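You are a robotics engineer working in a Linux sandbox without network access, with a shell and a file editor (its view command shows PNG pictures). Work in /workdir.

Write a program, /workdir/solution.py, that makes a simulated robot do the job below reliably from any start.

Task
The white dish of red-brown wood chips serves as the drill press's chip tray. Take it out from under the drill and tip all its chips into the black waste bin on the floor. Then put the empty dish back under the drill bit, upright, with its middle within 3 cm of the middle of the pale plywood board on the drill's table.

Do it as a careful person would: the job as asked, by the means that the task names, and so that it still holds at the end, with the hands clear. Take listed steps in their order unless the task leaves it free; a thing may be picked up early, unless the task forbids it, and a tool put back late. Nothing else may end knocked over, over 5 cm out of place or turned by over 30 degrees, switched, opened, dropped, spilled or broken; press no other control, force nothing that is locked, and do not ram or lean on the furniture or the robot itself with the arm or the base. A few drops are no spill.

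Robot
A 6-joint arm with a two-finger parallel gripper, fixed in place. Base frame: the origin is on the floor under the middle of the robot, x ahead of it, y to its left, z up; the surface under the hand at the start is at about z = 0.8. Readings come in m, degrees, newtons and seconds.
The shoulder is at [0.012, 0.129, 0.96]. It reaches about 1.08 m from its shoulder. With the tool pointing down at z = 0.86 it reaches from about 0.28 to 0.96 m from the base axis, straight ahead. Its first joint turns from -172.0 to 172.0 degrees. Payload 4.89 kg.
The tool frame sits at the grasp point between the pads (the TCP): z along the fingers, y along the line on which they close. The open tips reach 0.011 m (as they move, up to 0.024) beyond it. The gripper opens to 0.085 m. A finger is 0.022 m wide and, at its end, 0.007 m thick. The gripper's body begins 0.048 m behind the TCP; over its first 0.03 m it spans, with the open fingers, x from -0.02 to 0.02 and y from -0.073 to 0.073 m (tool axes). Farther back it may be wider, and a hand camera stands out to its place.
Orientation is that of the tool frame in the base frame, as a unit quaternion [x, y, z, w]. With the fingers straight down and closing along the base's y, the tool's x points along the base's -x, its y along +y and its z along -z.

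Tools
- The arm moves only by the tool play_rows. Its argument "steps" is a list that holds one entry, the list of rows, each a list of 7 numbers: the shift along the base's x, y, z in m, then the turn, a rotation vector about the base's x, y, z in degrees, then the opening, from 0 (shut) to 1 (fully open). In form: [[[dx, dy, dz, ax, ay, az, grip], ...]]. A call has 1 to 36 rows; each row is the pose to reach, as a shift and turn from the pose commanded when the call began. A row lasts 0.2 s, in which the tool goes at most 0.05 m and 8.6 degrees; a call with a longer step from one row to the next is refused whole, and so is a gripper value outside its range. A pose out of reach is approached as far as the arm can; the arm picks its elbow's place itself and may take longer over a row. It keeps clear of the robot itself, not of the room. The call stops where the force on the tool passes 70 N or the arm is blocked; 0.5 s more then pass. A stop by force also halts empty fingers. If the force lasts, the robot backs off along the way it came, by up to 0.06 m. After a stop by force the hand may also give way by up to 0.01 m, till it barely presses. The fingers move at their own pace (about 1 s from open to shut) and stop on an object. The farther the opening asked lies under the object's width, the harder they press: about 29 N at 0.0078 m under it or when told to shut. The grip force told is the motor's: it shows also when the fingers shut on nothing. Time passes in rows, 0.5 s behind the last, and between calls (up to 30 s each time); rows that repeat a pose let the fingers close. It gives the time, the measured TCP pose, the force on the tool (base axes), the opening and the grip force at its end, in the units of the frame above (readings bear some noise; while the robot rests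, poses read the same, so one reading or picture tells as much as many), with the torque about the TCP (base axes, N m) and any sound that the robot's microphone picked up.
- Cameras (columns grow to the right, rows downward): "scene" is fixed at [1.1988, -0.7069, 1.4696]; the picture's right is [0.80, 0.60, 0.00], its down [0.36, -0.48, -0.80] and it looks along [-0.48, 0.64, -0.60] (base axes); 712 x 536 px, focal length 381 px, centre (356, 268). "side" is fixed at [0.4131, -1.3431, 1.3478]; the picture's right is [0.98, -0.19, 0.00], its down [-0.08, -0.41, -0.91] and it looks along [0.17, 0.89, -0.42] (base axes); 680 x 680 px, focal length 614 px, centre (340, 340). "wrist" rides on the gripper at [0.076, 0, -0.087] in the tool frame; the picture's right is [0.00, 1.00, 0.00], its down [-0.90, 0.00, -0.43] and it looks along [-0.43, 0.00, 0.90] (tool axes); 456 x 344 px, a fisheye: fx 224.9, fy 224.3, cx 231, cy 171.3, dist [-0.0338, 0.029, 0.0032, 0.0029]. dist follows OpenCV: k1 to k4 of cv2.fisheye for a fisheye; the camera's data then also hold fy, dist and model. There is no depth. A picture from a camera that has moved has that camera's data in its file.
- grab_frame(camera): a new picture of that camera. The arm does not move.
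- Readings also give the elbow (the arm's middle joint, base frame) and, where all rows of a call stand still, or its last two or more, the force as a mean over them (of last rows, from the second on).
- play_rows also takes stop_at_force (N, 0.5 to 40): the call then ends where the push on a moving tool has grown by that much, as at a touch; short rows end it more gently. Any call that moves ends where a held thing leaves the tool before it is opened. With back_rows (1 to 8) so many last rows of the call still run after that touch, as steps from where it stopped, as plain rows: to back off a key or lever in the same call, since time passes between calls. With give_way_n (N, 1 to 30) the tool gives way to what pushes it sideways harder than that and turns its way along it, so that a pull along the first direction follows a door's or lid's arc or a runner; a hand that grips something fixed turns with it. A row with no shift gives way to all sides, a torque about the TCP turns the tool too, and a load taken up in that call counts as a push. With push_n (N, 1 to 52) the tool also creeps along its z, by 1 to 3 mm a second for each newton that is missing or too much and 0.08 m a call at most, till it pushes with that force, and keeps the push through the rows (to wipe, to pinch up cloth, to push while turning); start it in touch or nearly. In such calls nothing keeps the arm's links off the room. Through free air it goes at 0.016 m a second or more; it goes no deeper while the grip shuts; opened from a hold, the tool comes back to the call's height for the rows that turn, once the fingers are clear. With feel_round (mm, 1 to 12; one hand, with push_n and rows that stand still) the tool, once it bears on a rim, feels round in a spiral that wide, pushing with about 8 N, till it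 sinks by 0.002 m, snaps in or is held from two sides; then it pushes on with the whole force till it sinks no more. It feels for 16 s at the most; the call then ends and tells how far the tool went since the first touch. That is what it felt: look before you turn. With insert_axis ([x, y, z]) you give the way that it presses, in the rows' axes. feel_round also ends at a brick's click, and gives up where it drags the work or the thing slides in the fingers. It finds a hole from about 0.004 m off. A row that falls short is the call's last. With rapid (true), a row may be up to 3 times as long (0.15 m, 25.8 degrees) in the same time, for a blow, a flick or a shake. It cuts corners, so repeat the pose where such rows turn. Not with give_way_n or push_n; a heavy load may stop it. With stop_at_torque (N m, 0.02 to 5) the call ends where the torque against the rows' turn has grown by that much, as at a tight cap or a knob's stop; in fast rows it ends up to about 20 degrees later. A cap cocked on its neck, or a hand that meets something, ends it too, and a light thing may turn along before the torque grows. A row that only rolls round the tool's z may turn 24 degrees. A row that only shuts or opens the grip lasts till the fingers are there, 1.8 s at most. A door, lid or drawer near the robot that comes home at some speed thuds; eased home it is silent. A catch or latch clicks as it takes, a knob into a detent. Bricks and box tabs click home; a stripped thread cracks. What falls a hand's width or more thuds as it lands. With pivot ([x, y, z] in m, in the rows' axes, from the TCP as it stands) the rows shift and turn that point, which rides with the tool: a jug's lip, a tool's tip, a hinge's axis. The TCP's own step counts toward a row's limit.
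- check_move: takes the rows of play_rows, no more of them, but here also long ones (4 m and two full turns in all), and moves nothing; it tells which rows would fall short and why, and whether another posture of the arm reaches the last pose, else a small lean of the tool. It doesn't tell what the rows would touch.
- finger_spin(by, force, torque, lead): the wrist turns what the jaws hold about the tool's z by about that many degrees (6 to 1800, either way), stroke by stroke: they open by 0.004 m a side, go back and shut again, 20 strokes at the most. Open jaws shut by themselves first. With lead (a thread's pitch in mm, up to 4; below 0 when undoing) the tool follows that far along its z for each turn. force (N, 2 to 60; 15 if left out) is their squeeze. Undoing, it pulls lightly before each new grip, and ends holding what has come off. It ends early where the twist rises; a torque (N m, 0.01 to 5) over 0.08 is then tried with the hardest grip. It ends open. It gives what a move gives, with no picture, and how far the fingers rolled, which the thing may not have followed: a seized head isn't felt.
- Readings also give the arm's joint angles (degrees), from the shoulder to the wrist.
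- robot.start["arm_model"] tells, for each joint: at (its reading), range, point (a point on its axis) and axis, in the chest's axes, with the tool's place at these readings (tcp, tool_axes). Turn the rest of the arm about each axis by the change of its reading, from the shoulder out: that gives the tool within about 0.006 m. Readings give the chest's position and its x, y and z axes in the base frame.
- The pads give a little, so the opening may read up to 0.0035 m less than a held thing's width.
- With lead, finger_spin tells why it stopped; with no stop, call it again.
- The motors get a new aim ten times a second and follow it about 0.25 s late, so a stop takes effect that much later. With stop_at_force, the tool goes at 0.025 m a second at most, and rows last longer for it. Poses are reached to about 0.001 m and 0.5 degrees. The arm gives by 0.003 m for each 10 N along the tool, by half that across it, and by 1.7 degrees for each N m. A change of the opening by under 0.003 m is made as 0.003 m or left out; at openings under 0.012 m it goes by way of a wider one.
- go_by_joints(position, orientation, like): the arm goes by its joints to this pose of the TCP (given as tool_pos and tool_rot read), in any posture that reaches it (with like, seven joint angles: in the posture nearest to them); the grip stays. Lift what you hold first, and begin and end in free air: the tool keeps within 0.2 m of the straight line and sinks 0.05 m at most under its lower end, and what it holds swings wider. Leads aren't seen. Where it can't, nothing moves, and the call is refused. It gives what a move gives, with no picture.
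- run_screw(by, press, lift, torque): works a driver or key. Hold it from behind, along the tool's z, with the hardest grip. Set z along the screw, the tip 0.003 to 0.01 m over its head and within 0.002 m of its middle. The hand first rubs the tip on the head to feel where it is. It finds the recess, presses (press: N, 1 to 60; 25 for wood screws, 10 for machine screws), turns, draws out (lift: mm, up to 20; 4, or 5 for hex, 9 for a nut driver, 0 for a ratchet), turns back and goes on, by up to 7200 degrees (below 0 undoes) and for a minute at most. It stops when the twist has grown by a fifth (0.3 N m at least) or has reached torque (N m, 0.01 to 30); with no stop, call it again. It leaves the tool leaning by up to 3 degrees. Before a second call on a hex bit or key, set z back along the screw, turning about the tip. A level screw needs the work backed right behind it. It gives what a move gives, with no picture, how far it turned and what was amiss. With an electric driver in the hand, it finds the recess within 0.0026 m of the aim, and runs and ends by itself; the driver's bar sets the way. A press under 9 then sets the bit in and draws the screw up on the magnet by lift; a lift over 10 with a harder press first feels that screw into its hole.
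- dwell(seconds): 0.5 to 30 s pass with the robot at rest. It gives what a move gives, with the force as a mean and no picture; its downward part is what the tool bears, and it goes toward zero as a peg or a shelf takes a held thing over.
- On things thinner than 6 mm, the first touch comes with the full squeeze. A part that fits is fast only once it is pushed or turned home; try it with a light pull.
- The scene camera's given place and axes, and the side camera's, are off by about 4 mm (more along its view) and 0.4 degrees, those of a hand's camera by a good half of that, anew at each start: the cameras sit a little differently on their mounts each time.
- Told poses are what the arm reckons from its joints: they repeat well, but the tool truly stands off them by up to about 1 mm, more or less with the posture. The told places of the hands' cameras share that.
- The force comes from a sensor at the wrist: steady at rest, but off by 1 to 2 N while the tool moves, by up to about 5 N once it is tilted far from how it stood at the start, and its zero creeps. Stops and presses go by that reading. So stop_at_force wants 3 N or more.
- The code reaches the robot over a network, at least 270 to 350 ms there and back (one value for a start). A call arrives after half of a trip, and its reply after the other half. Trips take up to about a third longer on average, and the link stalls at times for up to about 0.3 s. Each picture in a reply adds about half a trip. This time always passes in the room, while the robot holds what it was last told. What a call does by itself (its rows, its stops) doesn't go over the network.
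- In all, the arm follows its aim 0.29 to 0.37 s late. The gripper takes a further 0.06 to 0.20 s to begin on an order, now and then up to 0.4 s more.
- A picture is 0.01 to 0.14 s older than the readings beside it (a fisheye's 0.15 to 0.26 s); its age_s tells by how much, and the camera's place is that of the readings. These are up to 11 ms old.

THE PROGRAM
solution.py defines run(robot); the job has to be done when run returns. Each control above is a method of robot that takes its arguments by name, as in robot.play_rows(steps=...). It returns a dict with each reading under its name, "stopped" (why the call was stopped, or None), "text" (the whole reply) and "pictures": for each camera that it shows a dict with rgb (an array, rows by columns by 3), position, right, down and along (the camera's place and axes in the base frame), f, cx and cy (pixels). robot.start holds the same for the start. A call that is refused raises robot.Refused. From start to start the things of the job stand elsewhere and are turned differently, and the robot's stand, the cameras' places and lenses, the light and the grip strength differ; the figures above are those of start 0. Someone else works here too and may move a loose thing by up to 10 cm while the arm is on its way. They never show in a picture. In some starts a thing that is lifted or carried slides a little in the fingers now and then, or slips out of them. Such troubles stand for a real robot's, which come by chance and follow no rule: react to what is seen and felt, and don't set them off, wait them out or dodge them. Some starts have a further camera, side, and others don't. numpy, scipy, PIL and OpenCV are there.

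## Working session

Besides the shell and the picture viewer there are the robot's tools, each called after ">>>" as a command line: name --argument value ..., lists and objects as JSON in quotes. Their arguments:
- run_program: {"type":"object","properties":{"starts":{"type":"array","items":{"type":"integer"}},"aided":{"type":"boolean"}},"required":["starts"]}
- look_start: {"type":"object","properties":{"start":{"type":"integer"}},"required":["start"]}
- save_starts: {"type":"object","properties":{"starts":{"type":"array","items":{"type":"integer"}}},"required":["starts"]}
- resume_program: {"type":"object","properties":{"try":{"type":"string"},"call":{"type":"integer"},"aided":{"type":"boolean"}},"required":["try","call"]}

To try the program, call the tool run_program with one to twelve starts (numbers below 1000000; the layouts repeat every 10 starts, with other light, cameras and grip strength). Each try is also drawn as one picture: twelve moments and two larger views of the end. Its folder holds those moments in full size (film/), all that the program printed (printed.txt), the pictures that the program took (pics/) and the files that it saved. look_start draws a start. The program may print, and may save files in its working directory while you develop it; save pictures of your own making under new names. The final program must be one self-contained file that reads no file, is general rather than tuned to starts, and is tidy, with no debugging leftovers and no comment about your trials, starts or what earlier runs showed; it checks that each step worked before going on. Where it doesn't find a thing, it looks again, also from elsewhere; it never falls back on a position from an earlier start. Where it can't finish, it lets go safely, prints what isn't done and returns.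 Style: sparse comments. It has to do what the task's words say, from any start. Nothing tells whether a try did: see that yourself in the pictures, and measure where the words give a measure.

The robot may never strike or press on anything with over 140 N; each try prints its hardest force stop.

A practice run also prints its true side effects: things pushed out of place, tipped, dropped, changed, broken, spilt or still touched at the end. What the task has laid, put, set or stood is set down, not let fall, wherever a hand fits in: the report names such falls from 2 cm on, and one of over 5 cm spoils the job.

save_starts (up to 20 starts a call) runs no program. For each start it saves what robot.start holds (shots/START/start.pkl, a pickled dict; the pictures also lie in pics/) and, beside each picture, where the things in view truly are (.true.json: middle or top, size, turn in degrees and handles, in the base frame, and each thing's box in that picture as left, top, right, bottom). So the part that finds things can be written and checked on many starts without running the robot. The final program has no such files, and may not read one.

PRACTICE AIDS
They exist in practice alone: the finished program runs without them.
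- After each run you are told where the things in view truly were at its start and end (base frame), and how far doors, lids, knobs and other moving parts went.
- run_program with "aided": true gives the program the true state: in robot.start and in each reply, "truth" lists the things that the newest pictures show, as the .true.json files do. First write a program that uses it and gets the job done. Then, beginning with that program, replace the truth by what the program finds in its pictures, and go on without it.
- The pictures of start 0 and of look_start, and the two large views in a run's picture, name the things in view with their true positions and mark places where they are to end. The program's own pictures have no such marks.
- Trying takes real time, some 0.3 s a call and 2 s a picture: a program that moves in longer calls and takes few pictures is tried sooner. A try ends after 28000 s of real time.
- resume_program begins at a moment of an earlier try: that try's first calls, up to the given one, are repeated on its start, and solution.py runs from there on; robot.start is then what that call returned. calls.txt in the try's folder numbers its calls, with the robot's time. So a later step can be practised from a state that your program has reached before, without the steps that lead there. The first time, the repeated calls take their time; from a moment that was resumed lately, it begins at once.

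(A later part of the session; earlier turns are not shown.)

View /workdir/pics/specks.png

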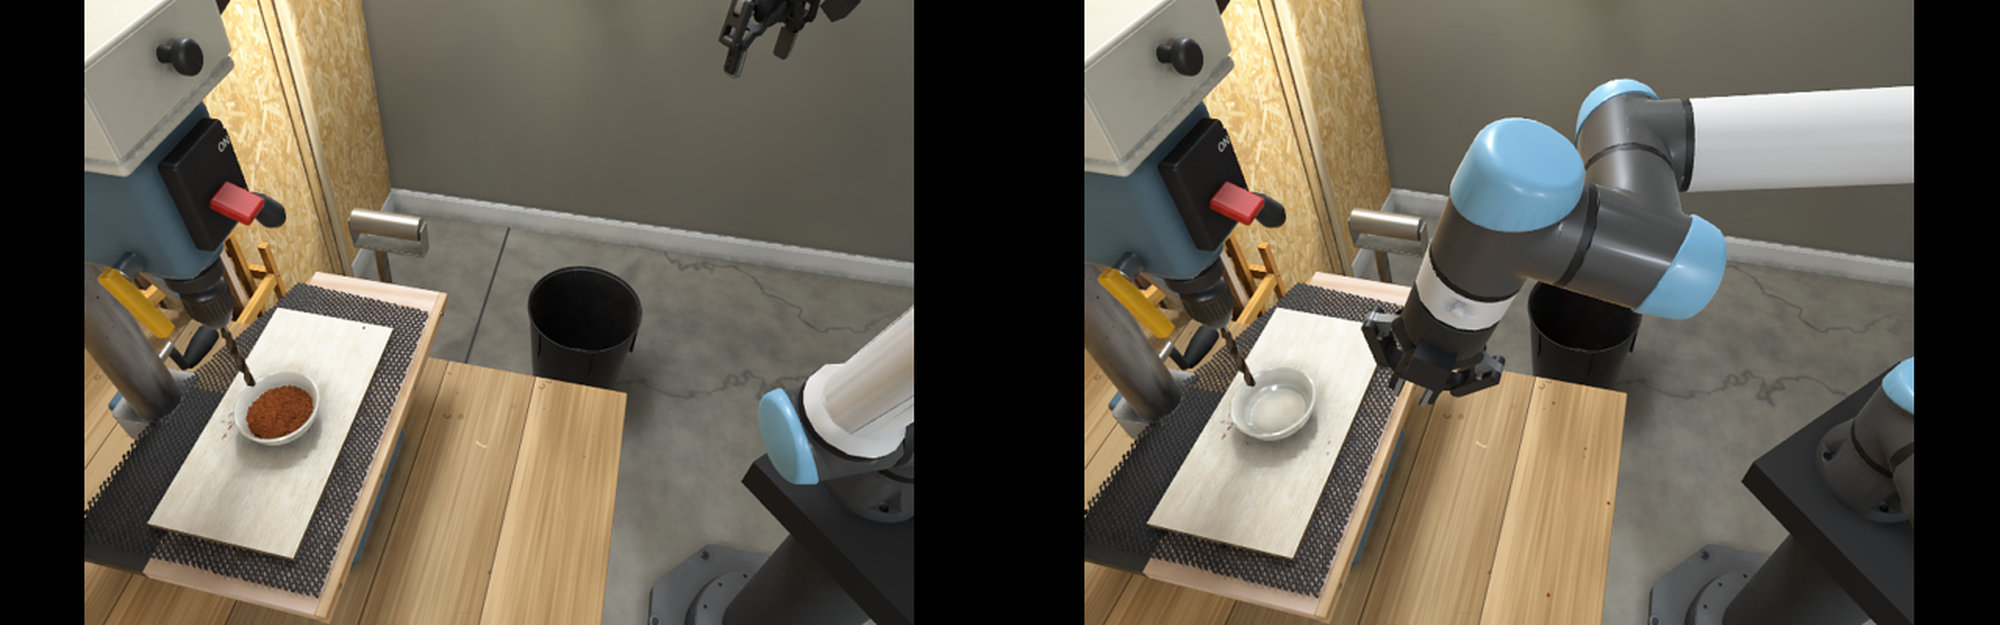

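```bash
cd /workdir && cat runs/038_start4428/calls.txt | cut -c1-200 | head -120; cat runs/038_start4428/printed.txt; ls runs; ls src; cat build.sh
```

```text
1 1.9 s play_rows
2 8.5 s play_rows
3 8.8 s grab_frame
4 11.0 s play_rows
5 11.3 s grab_frame
6 11.8 s grab_frame
7 12.3 s grab_frame
8 15.2 s play_rows
9 15.6 s grab_frame
10 17.7 s play_rows
11 18.0 s grab_frame
12 21.0 s play_rows
13 22.5 s play_rows
14 26.2 s play_rows
15 27.7 s play_rows
16 28.0 s grab_frame
17 29.9 s play_rows
18 32.0 s play_rows
19 32.3 s grab_frame
20 35.4 s play_rows
21 35.7 s grab_frame
22 39.3 s play_rows
23 39.6 s grab_frame
24 43.1 s play_rows
25 43.4 s grab_frame
26 47.0 s play_rows
27 47.3 s grab_frame
28 50.8 s play_rows
29 51.0 s grab_frame
30 54.5 s play_rows
31 54.8 s grab_frame
32 58.9 s play_rows
33 59.2 s grab_frame
34 63.3 s play_rows
35 63.6 s grab_frame
36 68.3 s play_rows
37 69.8 s play_rows
38 72.5 s play_rows
39 73.9 s play_rows
40 74.2 s grab_frame
41 77.2 s play_rows
42 78.7 s play_rows
43 80.8 s play_rows
44 82.1 s play_rows
45 85.8 s play_rows
46 87.4 s play_rows
47 87.8 s grab_frame
48 89.6 s play_rows
49 91.5 s play_rows
50 91.8 s grab_frame
51 95.7 s play_rows
52 95.9 s grab_frame
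53 99.6 s play_rows
54 99.9 s grab_frame
55 103.7 s play_rows
56 104.0 s grab_frame
57 108.3 s play_rows
58 108.7 s grab_frame
59 112.9 s play_rows
60 113.3 s grab_frame
61 117.9 s play_rows
62 119.5 s play_rows
63 122.0 s play_rows
64 123.3 s play_rows
65 123.7 s grab_frame
66 126.6 s play_rows
67 127.9 s play_rows
68 131.8 s play_rows
69 133.3 s play_rows
70 133.6 s grab_frame
71 135.5 s play_rows
72 137.4 s play_rows
73 137.7 s grab_frame
74 141.4 s play_rows
75 141.8 s grab_frame
76 145.2 s play_rows
77 145.5 s grab_frame
78 149.0 s play_rows
79 149.3 s grab_frame
80 152.7 s play_rows
81 153.0 s grab_frame
82 157.9 s play_rows
83 164.6 s play_rows
84 168.2 s play_rows
85 174.6 s play_rows
86 174.9 s grab_frame
87 179.9 s play_rows
88 180.2 s grab_frame
89 185.1 s play_rows
90 185.4 s grab_frame
91 189.8 s play_rows
92 191.3 s play_rows
93 194.4 s play_rows
94 199.8 s play_rows
95 205.1 s play_rows
96 210.4 s play_rows
97 210.7 s grab_frame
98 214.4 s play_rows
99 215.9 s play_rows
100 218.9 s play_rows
101 220.2 s play_rows
102 222.9 s play_rows
103 224.4 s play_rows
104 224.7 s grab_frame
105 226.6 s play_rows
106 228.6 s play_rows
107 228.9 s grab_frame
108 232.8 s play_rows
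109 233.1 s grab_frame
110 236.7 s play_rows
111 237.0 s grab_frame
112 240.7 s play_rows
113 241.0 s grab_frame
114 244.7 s play_rows
115 245.1 s grab_frame
116 248.3 s play_rows
117 248.6 s grab_frame
118 252.4 s play_rows
119 252.7 s grab_frame
120 256.4 s play_rows
002_start8
003_start5
004_start4
004_start5
005_start4
006_start0
006_start1
007_start0
008_start0
008_start1
009_start11
009_start2
009_start3
009_start6
009_start7
009_start9
010_start3
010_start6
010_start7
010_start9
011_start7
012_start7
013_start6
014_start6
015_start6
016_start10
016_start12
016_start14
016_start15
016_start18
017_start18
018_start18
019_start14
019_start18
020_start13
020_start16
020_start17
020_start19
020_start21
021_start16
022_start16
023_start22
023_start26
024_start20
025_start100
025_start101
025_start102
025_start103
025_start104
025_start105
025_start106
025_start107
025_start108
025_start109
026_start101
027_start101
028_start101
029_start200
029_start201
029_start202
029_start203
029_start204
029_start205
029_start206
029_start207
029_start208
029_start209
030_start201
031_start201
032_start201
033_start201
034_start201
035_start101
035_start201
035_start204
035_start208
036_start310
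036_start311
036_start312
036_start313
036_start314
036_start315
036_start316
036_start317
036_start318
036_start319
038_start4420
038_start4421
038_start4422
038_start4423
038_start4424
038_start4425
038_start4426
038_start4427
038_start4428
038_start4429
a_base.py
b_vision.py
c_plan.py
d_arm.py
e_job.py
#!/bin/bash
cd /workdir; cat src/*.py > lib.py
if [ "$1" = final ]; then cp lib.py solution.py; else cat lib.py dev/log.py > solution.py; fi
python3 -c "import solution"
```

```bash
cd /workdir && python3 -c "
from PIL import Image, ImageDraw
import glob
fs=sorted(glob.glob('runs/038_start4428/film/*.png'))
o=Image.new('RGB',(4*500,3*560))
for i,f in enumerate(fs):
    a=Image.open(f).convert('RGB').crop((200,176,400,400)).resize((500,560),Image.LANCZOS)
    ImageDraw.Draw(a).text((5,5),f.split('/')[-1],fill=(255,0,0))
    o.paste(a,((i%4)*500,(i//4)*560))
o.save('pics/specks2.png')
"
```

```text
(no output)
```

View /workdir/pics/specks2.png

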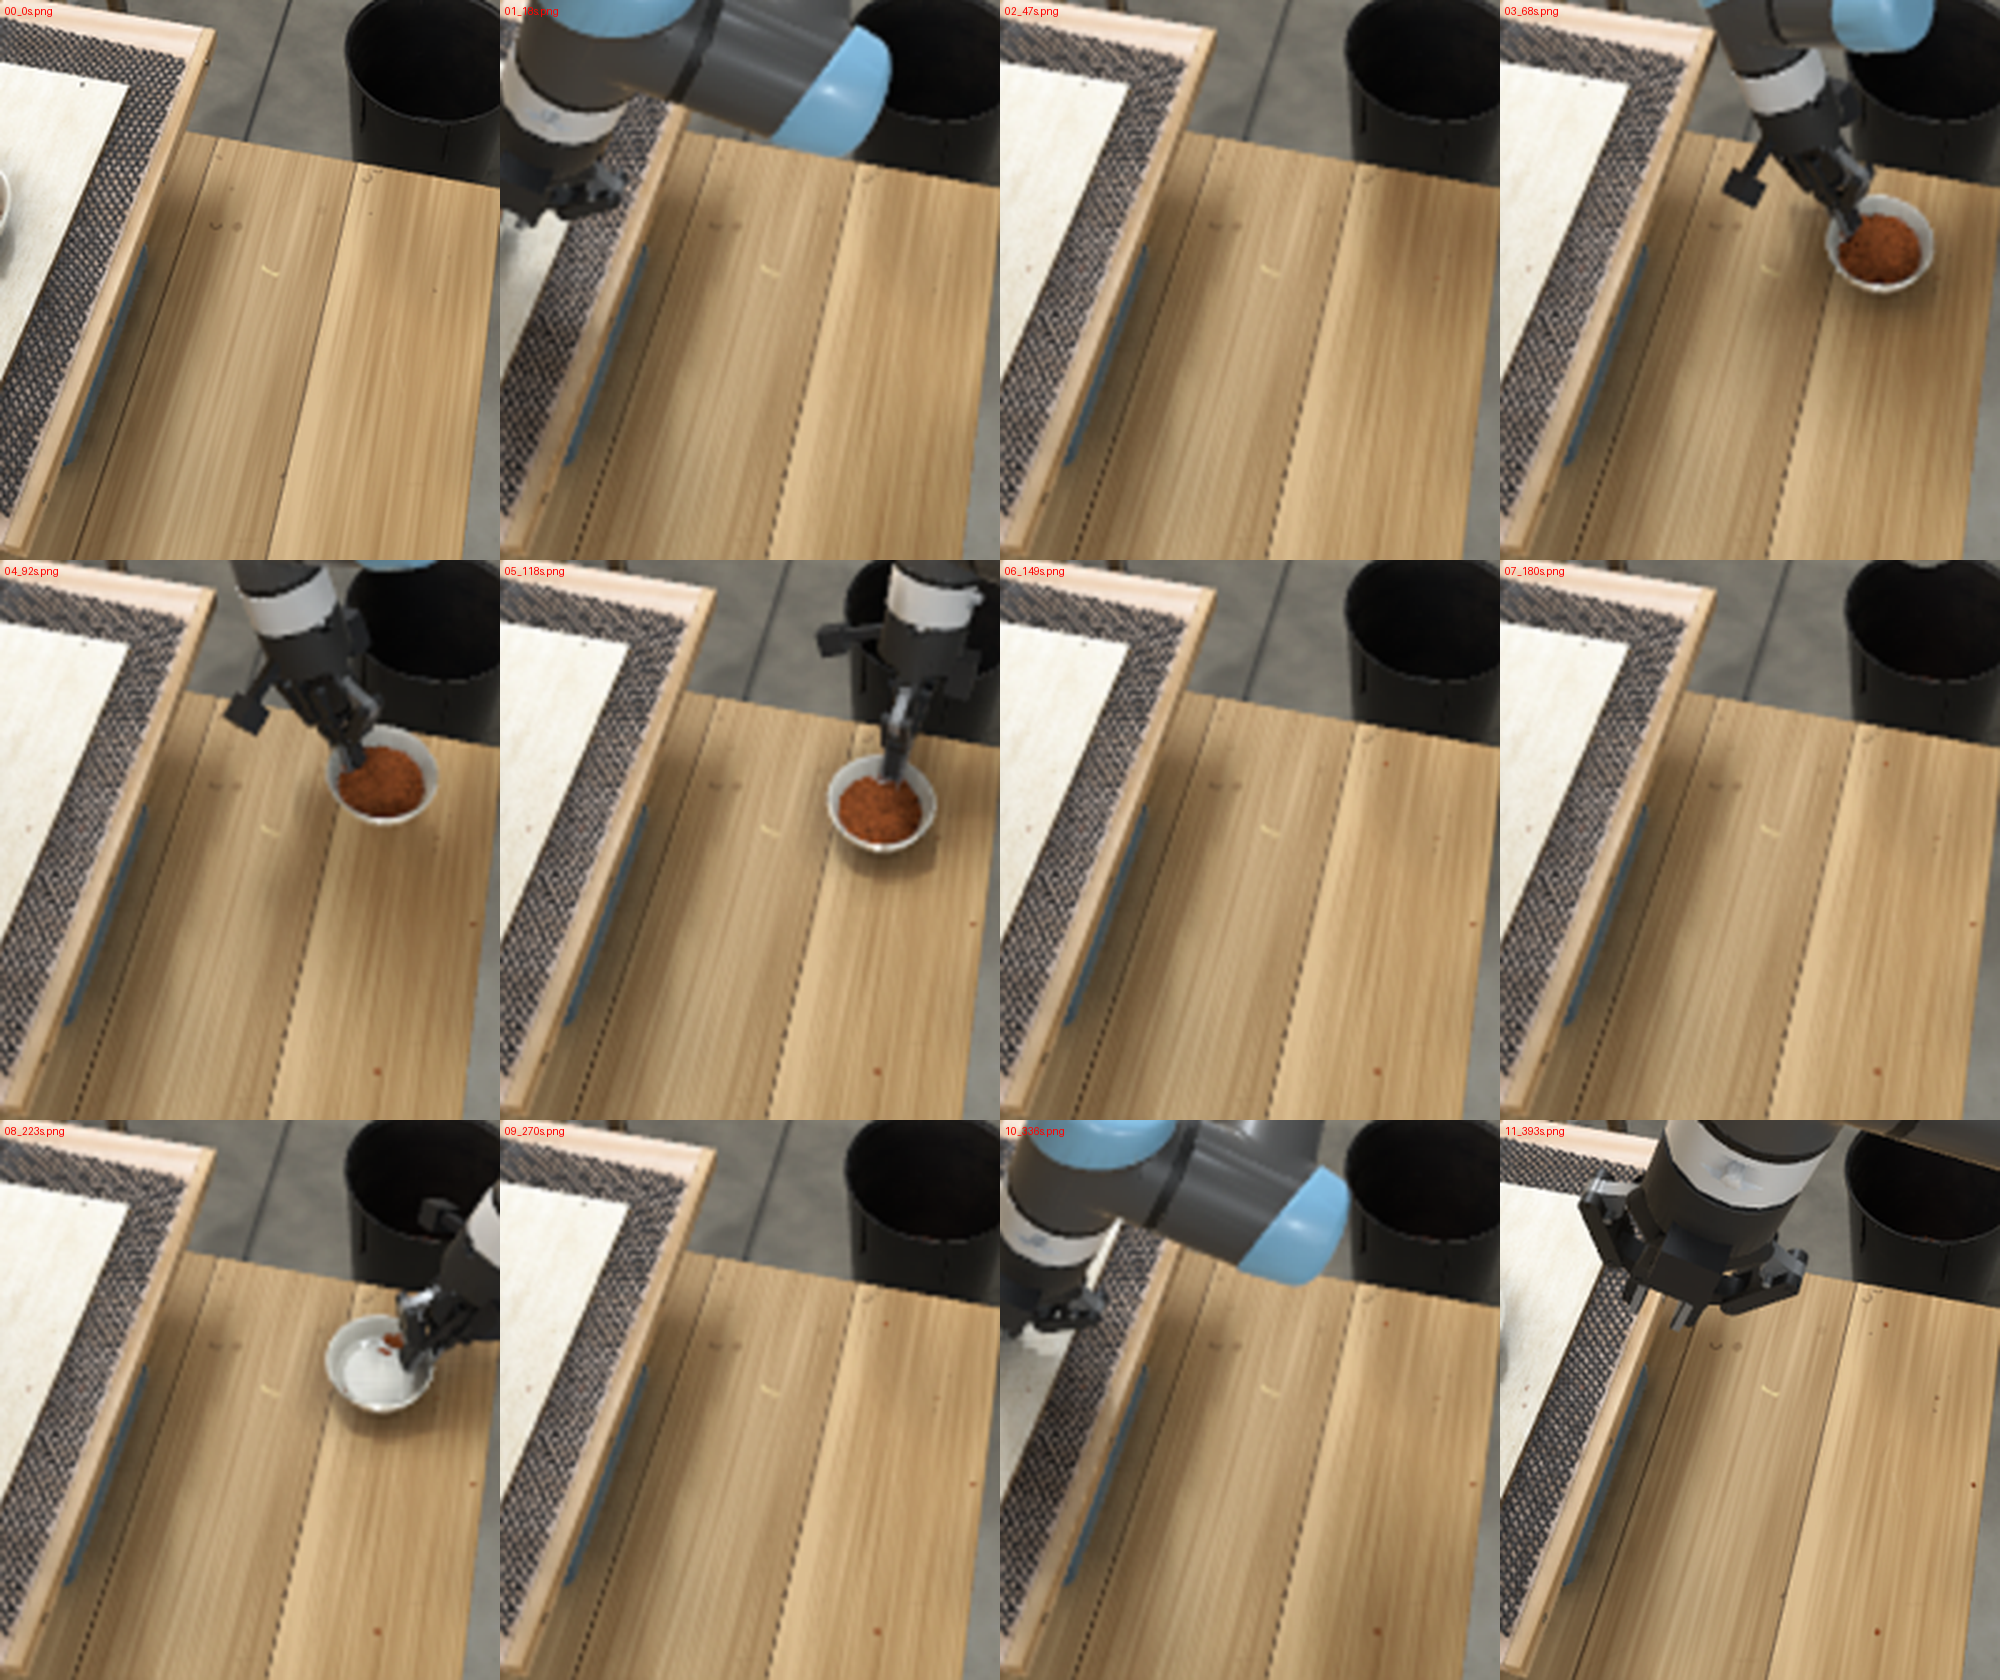

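```bash
cd /workdir && sed -n 1,520p solution.py
```

```text
"""Empties the drill press's chip dish into the waste bin and puts it back under the bit."""
import itertools

import cv2
import numpy as np
from scipy.ndimage import uniform_filter1d
from scipy.optimize import least_squares
from scipy.spatial.transform import Rotation

UP = np.array([0.0, 0.0, 1.0])

DISH_R, DISH_H, DISH_WALL, DISH_LIP = 0.0495, 0.034, 0.003, 0.004
BOARD_L, BOARD_W = 0.326, 0.175
BIN_R, BIN_H = 0.153, 0.351
BENCH_BELOW_BOARD = 0.182

JAW, FINGERTIP = 0.085, 0.024
STRADDLE, SLIM = 0.021, 0.009
LEAN = np.radians(25)
BITE, OFF_BOARD, STANDOFF, LIFT = 0.031, 0.0035, 0.048, 0.010
TIP, MAX_POURS = np.radians(133), 5
DISH_SEEN, HOLD_SEEN, BIN_SEEN, CHIP_SEEN = 0.18, 0.14, 0.2, 0.0004
SOME_SLIDE, MUCH_SLIDE = 0.005, 0.011

# Boxes round the fixed parts, from the board's middle: along it, toward the column, up.
FIXTURES = np.array([
    [-2.00, 0.26, -0.43, 0.50, -1.00, -BENCH_BELOW_BOARD],  # bench
    [-0.22, 0.25, -0.14, 0.25, -0.18, 0.00],  # drill table
    [0.35, 0.42, -0.11, 0.11, -1.00, 0.01],  # roller stand
    [-0.04, 0.04, 0.14, 0.23, 0.00, 0.30],  # column
    [-0.005, 0.005, 0.019, 0.029, 0.057, 0.17],  # bit
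    [-0.025, 0.025, 0.00, 0.05, 0.165, 0.27],  # chuck
    [-0.07, 0.07, -0.045, 0.40, 0.26, 0.45],  # head
    [-0.03, 0.02, -0.08, 0.00, 0.30, 0.38],  # switch
    [-0.09, 0.09, -0.09, 0.40, 0.42, 0.56],  # belt cover
    [0.07, 0.17, -0.02, 0.30, 0.18, 0.52],  # feed handle
    [-0.10, -0.06, 0.00, 0.05, 0.26, 0.35],  # quill lock
    [-2.00, 2.00, 0.45, 0.60, -1.00, 1.50],  # wall
])
# Balls round the hand and its camera, in the tool frame: x, y, z, radius.
HAND_BALLS = np.array([
    [0, 0.014, -0.015, 0.015], [0, -0.014, -0.015, 0.015], [0, 0.03, -0.045, 0.018], [0, -0.03, -0.045, 0.018],
    [0, 0.046, -0.07, 0.02], [0, -0.046, -0.07, 0.02], [0, 0, -0.1, 0.042], [0, 0, -0.14, 0.042],
    [0, 0, -0.19, 0.042], [0.08, 0, -0.095, 0.03],
])
LINK_R, UPPER_ARM_R, UPPER_ARM_LEFT = 0.055, 0.075, 0.165
MAST, MAST_TO_ELBOW = np.array([-0.09, -0.17]), 0.102


class Trouble(Exception):
    """The job can't go on."""


class Stopped(Trouble):
    """The arm didn't get to the end of a move."""


class Regrip(Exception):
    """The dish needs a fresh grip."""


class Lost(Exception):
    """The dish has left the fingers."""


# ---------------------------------------------------------------- poses

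def heading(angle):
    return np.stack([np.cos(angle), np.sin(angle), np.zeros_like(angle)], -1)


def azimuth(v):
    return np.arctan2(v[..., 1], v[..., 0])


def wrap(angle):
    return (angle + np.pi) % (2 * np.pi) - np.pi


def turn(axis, angle):
    return Rotation.from_rotvec(np.asarray(axis) * np.asarray(angle)[..., None]).as_matrix()


def pose(p, R=np.eye(3)):
    p = np.asarray(p)
    T = np.zeros(np.broadcast_shapes(p.shape[:-1], R.shape[:-2]) + (4, 4))
    T[..., :3, :3], T[..., :3, 3], T[..., 3, 3] = R, p, 1
    return T


def place(T):
    return T[..., :3, 3]


def shifted(T, by):
    return pose(place(T) + by, T[..., :3, :3])


def apply(T, points):
    return points @ np.swapaxes(T[..., :3, :3], -1, -2) + place(T)[..., None, :]


def rotation_between(A, B):
    return Rotation.from_matrix(B[..., :3, :3] @ np.swapaxes(A[..., :3, :3], -1, -2)).as_rotvec()


def blend(A, B, s):
    s = np.asarray(s)
    return pose(place(A) + s[..., None] * (place(B) - place(A)), turn(rotation_between(A, B), s) @ A[..., :3, :3])


def distance(a, b):
    return np.linalg.norm(a - b, axis=-1)


def step_lengths(path):
    return distance(place(path[1:]), place(path[:-1]))


def leaning(p, facing, lean):
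    """The hand at p, its fingers leaning toward facing and closing that way, its camera on the right."""
    z = np.sin(lean) * heading(facing) - np.cos(lean) * UP
    x = heading(facing - np.pi / 2)
    return pose(p, np.c_[x, np.cross(z, x), z])


def pinch(dish_at, facing):
    """The hand on the near wall of a dish that stands at dish_at."""
    rim = leaning(dish_at - (DISH_R - DISH_WALL / 2) * heading(facing) + DISH_H * UP, facing, LEAN)
    return shifted(rim, (BITE - FINGERTIP) * rim[:3, 2])


def backed(T, by):
    return shifted(T, -by * T[:3, 2])


# The dish in the tool frame. Its own frame has the origin under its middle and x away from the fingers.
IDEAL_HOLD = np.linalg.inv(pinch(np.zeros(3), 0.0))


# ---------------------------------------------------------------- seeing

# The fingers and knuckles as the hand camera sees them when nearly shut: one half, in the tool frame.
HAND_OUTLINE = np.array([[0.012, 0, 0.028], [0.012, 0.021, 0.028], [0.016, 0.03, -0.012], [0.02, 0.045, -0.02],
                         [0.022, 0.075, -0.055], [0.05, 0.075, -0.085], [0.05, 0, -0.09]])


class View:
    """One picture. Its maps are NaN where the lens's edge, the hand or the dish at hold hides the room."""

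    def __init__(self, camera, tool=None, hold=None):
        self.camera = camera
        self.position = np.asarray(camera["position"], float)
        self.axes = np.array([camera["right"], camera["down"], camera["along"]], float)
        self.tool = tool
        rgb = cv2.GaussianBlur(np.asarray(camera["rgb"], np.float32), (0, 0), 0.7)
        hidden = np.zeros(rgb.shape[:2], np.uint8)
        if camera.get("model") == "fisheye":
            cv2.circle(hidden, (int(camera["cx"]), int(camera["cy"])), int(1.03 * camera["f"]), 1, -1)
            hidden = 1 - hidden
        if tool is not None:
            corners = np.r_[HAND_OUTLINE, HAND_OUTLINE[::-1] * [1, -1, 1]]
            outline = np.linspace(corners, np.roll(corners, -1, 0), 6, axis=1).reshape(-1, 3)
            cv2.fillPoly(hidden, [self.pixels(apply(tool, outline)).astype(np.int32)], 1)
        if hold is not None:
            dish = self.pixels(apply(tool @ hold, np.r_[circle(DISH_R + 0.004, DISH_H), circle(DISH_R - 0.01)]))
            cv2.fillConvexPoly(hidden, cv2.convexHull(dish.astype(np.int32)), 1)
        rgb[hidden > 0] = np.nan
        self.pale = np.log(rgb.min(2) + 12)
        self.bright = np.log(rgb.mean(2) + 12)
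        self.warmth = np.log((rgb[..., 0] + 4) / (rgb[..., 2] + 4))
        self.chips = np.clip((np.log((rgb[..., 0] + 4) / (rgb[..., 1] + 4)) - 0.42) / 0.14, 0, 1)
        self.layers = np.dstack([self.pale, self.warmth, self.chips])

    def pixels(self, points):
        c = self.camera
        x, y, z = np.moveaxis((points - self.position) @ self.axes.T, -1, 0)
        if c.get("model") == "fisheye":
            off = np.hypot(x, y) + 1e-9
            t = np.arctan2(off, z)
            scale = t * np.polyval(np.r_[c["dist"][::-1], 1], t * t) / off
        else:
            scale = 1 / np.maximum(z, 1e-3)
        return np.stack([c["cx"] + c["f"] * scale * x, c["cy"] + c.get("fy", c["f"]) * scale * y], -1)

    @staticmethod
    def read(image, pixels):
        grid = np.clip(pixels, -9, 9999).astype(np.float32).reshape(-1, pixels.shape[-2], 2)
        values = cv2.remap(image, grid, None, cv2.INTER_LINEAR, borderValue=[np.nan] * 4)
        return values.reshape(pixels.shape[:-1] + image.shape[2:])

    def at(self, image, points):
        return self.read(image, self.pixels(points))

    def normals(self, outline):
        """The pixels of closed outlines (anticlockwise from above), and their outward directions."""
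        pixels = self.pixels(outline)
        along = np.roll(pixels, -1, -2) - np.roll(pixels, 1, -2)
        return pixels, along[..., ::-1] * [-1, 1] / (np.linalg.norm(along, axis=-1, keepdims=True) + 1e-6)

    def across(self, image, outline, gap):
        """The map read so many pixels inside of the outlines and outside of them."""
        pixels, outward = self.normals(outline)
        return self.read(image, pixels - gap * outward), self.read(image, pixels + gap * outward)


def vote(contrast, scale):
    """Mean agreement along the last axis, from -1 to 1; hidden points count as 0."""
    return np.nan_to_num(contrast / (np.abs(contrast) + scale)).mean(-1)


def seen_mean(values):
    seen = np.isfinite(values)
    return np.where(seen, values, 0).sum(-1) / np.maximum(seen.sum(-1), 1), seen.mean(-1)


def lattice(*axes):
    return np.stack(np.meshgrid(*axes, indexing="ij"), -1).reshape(-1, len(axes))


def scored(score, candidates):
    return np.concatenate([score(part) for part in np.array_split(candidates, len(candidates) // 4000 + 1)])


def climb(score, guess, steps, reach=2, rounds=3):
    """Best parameters on a lattice about the guess, made finer each round."""
    best, steps = np.asarray(guess, float), np.asarray(steps, float)
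    for _ in range(rounds):
        candidates = best + lattice(*[np.arange(-n, n + 1) * step if step else [0.0]
                                      for n, step in zip(np.broadcast_to(reach, steps.shape), steps)])
        scores = scored(score, candidates)
        best, steps, reach = candidates[scores.argmax()], steps / 2, 2
    return best, scores.max()


def fit_mount(view, tool, opening):
    """How far the hand camera sits off its told place, in the tool frame, from the pale sides of the two pads."""
    near, far, heel, tip = opening / 2 + 0.001, opening / 2 + 0.0065, -0.029, 0.005
    sides = [([near, heel + 0.002], [near, tip - 0.002], [1, 0], 12),
             ([far, heel + 0.002], [far, tip - 0.012], [-1, 0], 8),
             ([near + 0.0015, heel], [far - 0.0015, heel], [0, 1.3], 6)]
    edge = np.concatenate([np.linspace([0.011, *a], [0.011, *b], n) for a, b, _, n in sides])
    inward = 0.0006 * np.concatenate([[[0, *way]] * n for _, _, way, n in sides])
    inside, outside = (np.r_[points, points * [1, -1, 1]] for points in (edge + inward, edge - inward))

    def score(p):
        pad, beside = (view.at(view.bright, apply(tool, points - p[:, None])) for points in (inside, outside))
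        return vote(pad - beside, 0.5)

    offset, agreement = climb(score, np.zeros(3), [0.001] * 3, 9, 4)
    return offset if agreement > 0.25 else np.zeros(3)


def circle(radius, z=0.0, count=48):
    return radius * heading(np.arange(count) * 2 * np.pi / count) + z * UP


def rectangle(grow, per_side):
    corners = np.array([[1, 1, 0], [-1, 1, 0], [-1, -1, 0], [1, -1, 0]]) * [BOARD_L / 2 + grow, BOARD_W / 2 + grow, 0]
    share = (np.arange(per_side)[:, None] + 0.5) / per_side
    return (corners[:, None] + share * (np.roll(corners, -1, 0) - corners)[:, None]).reshape(-1, 3)


def board_pose(p):
    return pose(p[..., :3], turn(UP, p[..., 3]))


def board_patch(view, p, per_side=4):
    """How well a pale, plain rectangle with a dark border on all sides fits."""
    T = board_pose(p)
    inner, outer = apply(T, rectangle(-0.016, per_side)), apply(T, rectangle(0.016, per_side))
    contrast = view.at(view.pale, inner) - view.at(view.pale, outer) - 0.25 - np.abs(view.at(view.warmth, inner))
    sides = vote(contrast.reshape(-1, 4, per_side), 0.3)
    return (sides.mean(1) + sides.min(1)) / 2


def spot_board(view, origin):
    """The likeliest board in a picture, anywhere in reach: (score, [x, y, z, yaw])."""
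    cells = lattice(np.arange(-1.1, 1.2, 0.018), np.arange(-1.1, 1.1, 0.018), np.arange(0.88, 1.1, 0.035))
    reach = distance(cells[:, :2], origin[:2])
    cells = cells[(reach > 0.5) & (reach < 1.1) & (cells[:, 2] < view.position[2] - 0.15)]
    if not len(cells):
        return -1.0, None
    facing = azimuth(cells - origin)
    probes = cells[:, None] + np.array([-0.09, 0, 0.09])[:, None] * heading(facing - np.pi / 2)[:, None]
    plain = scored(lambda P: (view.at(view.pale, P) > np.nanpercentile(view.pale, 60)).sum(1), probes) >= 2
    if not plain.any():
        return -1.0, None
    candidates = np.concatenate([np.c_[cells[plain], facing[plain] + np.radians(off - 90)]
                                 for off in range(-40, 41, 10)])
    scores = scored(lambda p: board_patch(view, p), candidates)
    fits = [climb(lambda p: board_patch(view, p, 8), candidates[i], [0.008, 0.008, 0.012, 0.06], rounds=2)
            for i in np.argsort(-scores)[:4]]
    best, score = max(fits, key=lambda fit: fit[1])
    return score, best


def board_edges(view, p, reach):
    """Where the picture darkens most across the board's outline: (pixels, normals); NaN where it doesn't."""
    pixels, outward = view.normals(apply(board_pose(p), rectangle(0, 24)))
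    offsets = np.arange(-reach - 1, reach + 1.1, 0.25)
    profile = np.exp(view.read(view.pale, pixels[:, None] + offsets[:, None] * outward[:, None]))
    drop = profile[:, :-8] - profile[:, 8:]
    best = np.nan_to_num(drop).argmax(1)
    sharp = drop.max(1) > 0.12 * profile[:, 0]
    edges = np.where(sharp[:, None], pixels + offsets[4:-4][best, None] * outward, np.nan)
    return edges, outward, np.isfinite(drop).all(1)


def fit_board(views, guess, level=False):
    """The board's outline fitted to all the views: ([x, y, z, yaw], share of its visible edge that agrees)."""
    free = np.array([1, 1, 0 if level else 1, 5])
    best, _ = climb(lambda p: sum(board_patch(view, p, 8) for view in views), guess, 0.01 * free, 3, 2)
    for reach in (14, 8, 4, 3):
        found = [board_edges(view, best, reach) for view in views]

        def misses(step):
            outline = apply(board_pose(best + step * free), rectangle(0, 24))
            return np.concatenate([((view.pixels(outline) - edges) * outward).sum(1)
                                   for view, (edges, outward, _) in zip(views, found)])

        step = least_squares(lambda step: np.nan_to_num(misses(step)), np.zeros(4), loss="cauchy", f_scale=reach / 5).x
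        agrees = np.abs(misses(step)) < 2
        best = best + step * free
    visible = np.concatenate([seen for _, _, seen in found])
    return best, agrees[visible].mean() if visible.mean() > 0.35 else 0.0


def bin_patch(view, p):
    """How well a black opening with a lighter floor about it fits."""
    centres = np.c_[p, np.zeros(len(p))][:, None]
    inner = view.at(view.bright, centres + circle(BIN_R - 0.025, BIN_H, 24))
    outer = view.at(view.bright, centres + circle(BIN_R + 0.03, BIN_H, 24))
    return vote(outer - inner - 0.15, 0.4)


def bin_edges(view, p):
    rims = np.c_[p, np.zeros(len(p))][:, None] + circle(BIN_R, BIN_H)
    inner, outer = view.across(view.bright, rims, 2.5)
    return vote(outer - inner, 0.5) + 0.5 * bin_patch(view, p)


def spot_bin(views, near, radius):
    """The likeliest bin within radius of near: (score in the best of the views, place on the floor)."""
    cells = near[:2] + lattice(np.arange(-radius, radius, 0.015), np.arange(-radius, radius, 0.015))
    best = cells[scored(lambda p: sum(bin_patch(view, p) for view in views), cells).argmax()]
    best, _ = climb(lambda p: sum(bin_edges(view, p) for view in views), best, [0.005, 0.005], 5)
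    return max(bin_patch(view, best[None])[0] for view in views), np.r_[best, 0.0]


def rim_score(view, T, gap):
    """How well dish poses fit: the rim is a ring free of chips, with an edge on either side of it."""
    outer_edge = apply(T, circle(DISH_R, DISH_H - 0.001, 64))
    inner_edge = apply(T, circle(DISH_R - DISH_LIP, DISH_H, 64))
    near = ((outer_edge - outer_edge.mean(-2, keepdims=True)) * (view.position - outer_edge)).sum(-1) > 0
    rim, beyond = view.across(view.layers, outer_edge, gap)
    within, lip = view.across(view.layers, inner_edge, gap)
    step = uniform_filter1d(np.nan_to_num(rim - beyond), 3, axis=-2, mode="wrap")
    outline = np.maximum(step[..., 0], -0.6 * step[..., 0]) + np.maximum(-step[..., 1], 0)
    stray = np.maximum(rim[..., 2], beyond[..., 2])
    stray = np.nan_to_num(np.where(near, stray, np.maximum(stray, within[..., 2])))
    inside = (lip - within)[..., 0] * np.where(near, 1, 1 - stray)
    return vote(outline * (1 - stray), 0.15) + 0.6 * vote(inside, 0.15) - stray.mean(-1)


def fit_rim(view, poses, candidates, steps, cost=lambda p: 0):
    """The best of the candidate parameters of poses, refined: (score, parameters)."""
    scores = scored(lambda p: rim_score(view, poses(p), 1.7) - cost(p), candidates)
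    fits = [climb(lambda p: rim_score(view, poses(p), 1.3) - cost(p), candidates[i], steps)
            for i in np.argsort(-scores)[:10]]
    best, score = max(fits, key=lambda fit: fit[1])
    return score, best


def chips_seen(view, T):
    """The share of the dish's opening that shows chips."""
    rings = np.concatenate([circle(r, DISH_H, int(3000 * r)) for r in np.arange(0.002, DISH_R - 0.006, 0.002)])
    return seen_mean(view.at(view.chips, apply(T, rings)))[0]


def strays_seen(view, T):
    """At how many points of the dish's floor, 2 mm apart, a single chip shows."""
    floor = np.concatenate([circle(r, 0.005, int(3000 * r)) for r in np.arange(0.002, 0.04, 0.002)])
    warmth = view.at(view.warmth, apply(T, floor))
    return np.count_nonzero(warmth > seen_mean(warmth)[0] + 0.3)


def spot_chips(view, near, radius):
    """The foot of the likeliest dish with chips about near: (score, place)."""
    cells = near + lattice(np.arange(-radius, radius, 0.005), np.arange(-radius, radius, 0.005), [0.0])
    disc, ring = np.r_[circle(0.01, 0.02, 6), circle(0.024, 0.02, 14)], circle(DISH_R - 0.002, DISH_H, 24)

    def score(p):
        chips, seen = seen_mean(view.at(view.chips, p[:, None] + disc))
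        white, _ = seen_mean(np.clip(1.3 - 2 * view.at(view.warmth, p[:, None] + ring), 0, 1))
        return chips * white * np.minimum(2 * seen, 1)

    scores = scored(score, cells)
    return scores.max(), cells[scores.argmax()]


def fit_standing(view, near, radius, cost=lambda p: 0):
    """The dish standing upright within radius of near, at that height: (score, place)."""
    span = np.arange(-radius, radius, 0.002)
    return fit_rim(view, pose, near + lattice(span, span, [0.0]), [0.001, 0.001, 0], cost)


def fit_empty(view, near, radius):
    """As fit_standing, for a dish that is white within. It shows less clearly, so nearer places are favoured."""
    dark = np.clip((np.nanpercentile(view.pale, 95) - view.pale - 0.85) / 0.3, 0, 1) * (1 - view.chips)
    opening = np.r_[circle(0.02, DISH_H, 8), circle(0.04, DISH_H, 24)]
    return fit_standing(view, near, radius,
                        lambda p: 2 * seen_mean(view.at(dark, p[:, None] + opening))[0] + distance(p, near))


def slid_hold(p):
    """The hold after a slide along the fingers, and a droop and a roll about the pads."""
    pads = np.array([0, 0, FINGERTIP - 0.012])
    R = turn([1, 0, 0], p[..., 1]) @ turn([0, 1, 0], p[..., 2])
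    return pose(pads - R @ pads + p[..., :1] * UP, R) @ IDEAL_HOLD


def fit_slip(view, last_slide):
    """How the dish has moved in the fingers: (score, [slide, droop, roll])."""
    angles = np.radians(np.arange(-6, 7, 2))
    return fit_rim(view, lambda p: view.tool @ slid_hold(p), lattice(np.arange(-0.002, 0.03, 0.0015), angles, angles),
                   [0.0007, 0.015, 0.015], lambda p: np.abs(p - [last_slide, 0, 0]) @ [2.0, 0.7, 0.5])


def is_bare(view, spot):
    """Whether the bench shows nothing but wood about the spot."""
    warmth = view.at(view.warmth, spot + np.concatenate([circle(r, count=24) for r in (0.02, 0.04, 0.06, 0.075)]))
    warmth = warmth[np.isfinite(warmth)]
    return len(warmth) > 60 and np.median(warmth) > 0.2 and np.ptp(warmth) < 0.5


# ---------------------------------------------------------------- planning

class Planner:
    def __init__(self, start):
        model = start["arm_model"]
        points = np.array(model["point"]) + start["chest position"]
        tcp = np.array(model["tcp"]) + start["chest position"]
        left = heading(np.radians(model["at"][0] + 90))
        self.origin = points[0]
        self.side = (points - self.origin) @ left
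        flat = points - np.outer(self.side, left)
        self.upper, self.fore = np.linalg.norm(flat[3] - flat[1]), np.linalg.norm(flat[4] - flat[3])
        link = -np.array(model["axis"][5])
        self.neck = (tcp - points[5]) @ link
        self.hand = np.linalg.norm(tcp - points[5] - self.neck * link)
        self.limits = np.radians(np.delete(model["range"], 2, axis=0))
        self.board = self.bin = None
        self.pour_margin = 0.04

    def posture(self, path):
        """Joint angles, the places of elbow and wrist joints, and the reach to spare, for each pose."""
        x, z = path[:, :3, 0], path[:, :3, 2]
        wrist = place(path) - self.hand * z
        w = wrist - self.origin
        q1 = azimuth(w) - np.arcsin(np.clip(self.side[5] / np.hypot(w[:, 0], w[:, 1]), -1, 1))
        out, left = heading(q1), heading(q1 + np.pi / 2)
        q5 = np.arccos(np.clip((z * left).sum(1), -1, 1))
        neck = np.unwrap(np.pi / 2 + np.arctan2(-(z * out).sum(1), -z[:, 2]))
        link = np.sin(neck)[:, None] * out + np.cos(neck)[:, None] * UP
        knuckle = wrist - self.neck * link
        ahead, above = ((knuckle - self.origin) * out).sum(1), knuckle[:, 2] - self.origin[2]
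        span = np.hypot(ahead, above)
        q3 = np.arccos(np.clip((span**2 - self.upper**2 - self.fore**2) / (2 * self.upper * self.fore), -1, 1))
        q2 = np.arctan2(ahead, above) - np.arctan2(self.fore * np.sin(q3), self.upper + self.fore * np.cos(q3))
        q4 = q2 + q3 - neck + np.pi / 2
        q6 = np.unwrap(np.arctan2(-(x * np.cross(z, link)).sum(1), -(x * link).sum(1)))
        elbow = self.origin + self.upper * (np.sin(q2)[:, None] * out + np.cos(q2)[:, None] * UP) + self.side[3] * left
        joints = np.stack([elbow, knuckle + (self.side[4] - self.side[5]) * left, knuckle, wrist], 1)
        return np.c_[q1, q2, q3, q4, q5, q6], joints, self.upper + self.fore - span

    def room(self, path, hold=None):
        """For each pose, the clearance of arm, hand and held dish; -1 where the arm can't take the pose."""
        q, joints, spare = self.posture(path)
        hand, hand_r = apply(path, HAND_BALLS[:, :3]), HAND_BALLS[:, 3]
        if hold is not None:
            ring = 0.03 * heading(np.arange(6) * np.pi / 3) + DISH_H / 2 * UP
            hand, hand_r = np.concatenate([hand, apply(path @ hold, ring)], 1), np.r_[hand_r, [0.023] * 6]
        forearm = joints[:, :1] + np.linspace(0, 1, 7)[:, None] * (joints[:, 1:2] - joints[:, :1])
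        left = heading(q[:, :1] + np.pi / 2)
        upper_arm = self.origin + np.linspace(0.4, 1, 7)[:, None] * (joints[:, :1] - self.origin)
        balls = np.concatenate([hand, upper_arm + UPPER_ARM_LEFT * left, forearm, joints[:, 2:]], 1)
        radii = np.r_[hand_r, [UPPER_ARM_R] * 7, [LINK_R] * 9]
        gap = np.ones(balls.shape[:2])
        if self.board is not None:
            local = apply(np.linalg.inv(self.board), balls)[..., None, :]
            outside = np.maximum(np.maximum(FIXTURES[:, 0::2] - local, local - FIXTURES[:, 1::2]), 0)
            gap = np.linalg.norm(outside, axis=-1).min(-1)
        if self.bin is not None:
            beside = np.maximum(np.linalg.norm(balls[..., :2] - self.bin[:2], axis=-1) - BIN_R, 0)
            gap = np.minimum(gap, np.hypot(beside, np.maximum(balls[..., 2] - BIN_H, 0)))
        to_forearm = np.linalg.norm(hand[:, :, None] - forearm[:, None], axis=-1).min(2) - hand_r - LINK_R
        able = ((q > self.limits[:, 0] + 0.06) & (q < self.limits[:, 1] - 0.06)).all(1)
        able &= (np.sin(q[:, 4]) > 0.27) & (spare > 0.012) & (to_forearm.min(1) > 0.01)
        elbow = joints[:, :1] + np.linspace(0, self.side[1], 5)[:, None] * left
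        to_mast = 3 * (distance(elbow[..., :2], MAST).min(1) - MAST_TO_ELBOW)
        return np.where(able, np.minimum((gap - radii).min(1), to_mast), -1.0)

    def polar(self, T):
        v = place(T) - self.origin
        return np.array([np.hypot(v[0], v[1]), azimuth(v), v[2]])

    def routes(self, A, B):
        """Ways from A to B that arc round the arm's base, with and without a via point, turning either way."""
        a, b = self.polar(A), self.polar(B)
        least = wrap(azimuth(B[:3, 0]) - azimuth(A[:3, 0]))
        vias = [(a + b) / 2]
        for share, inward, rise in itertools.product((0.02, 0.25, 0.5, 0.75, 0.98), (0, 0.1, 0.2), (0, 0.07)):
            via = a + share * (b - a)
            vias.append([via[0] - inward, via[1], max(a[2], b[2]) + rise])
        for via in vias:
            r, angle, z = np.r_[np.linspace(a, via, 13), np.linspace(via, b, 13)[1:]].T
            points = self.origin + r[:, None] * heading(angle) + z[:, None] * UP
            run = np.r_[0, np.cumsum(np.linalg.norm(np.diff(points, axis=0), axis=1) + 1e-5)]
            share = run / run[-1]
```

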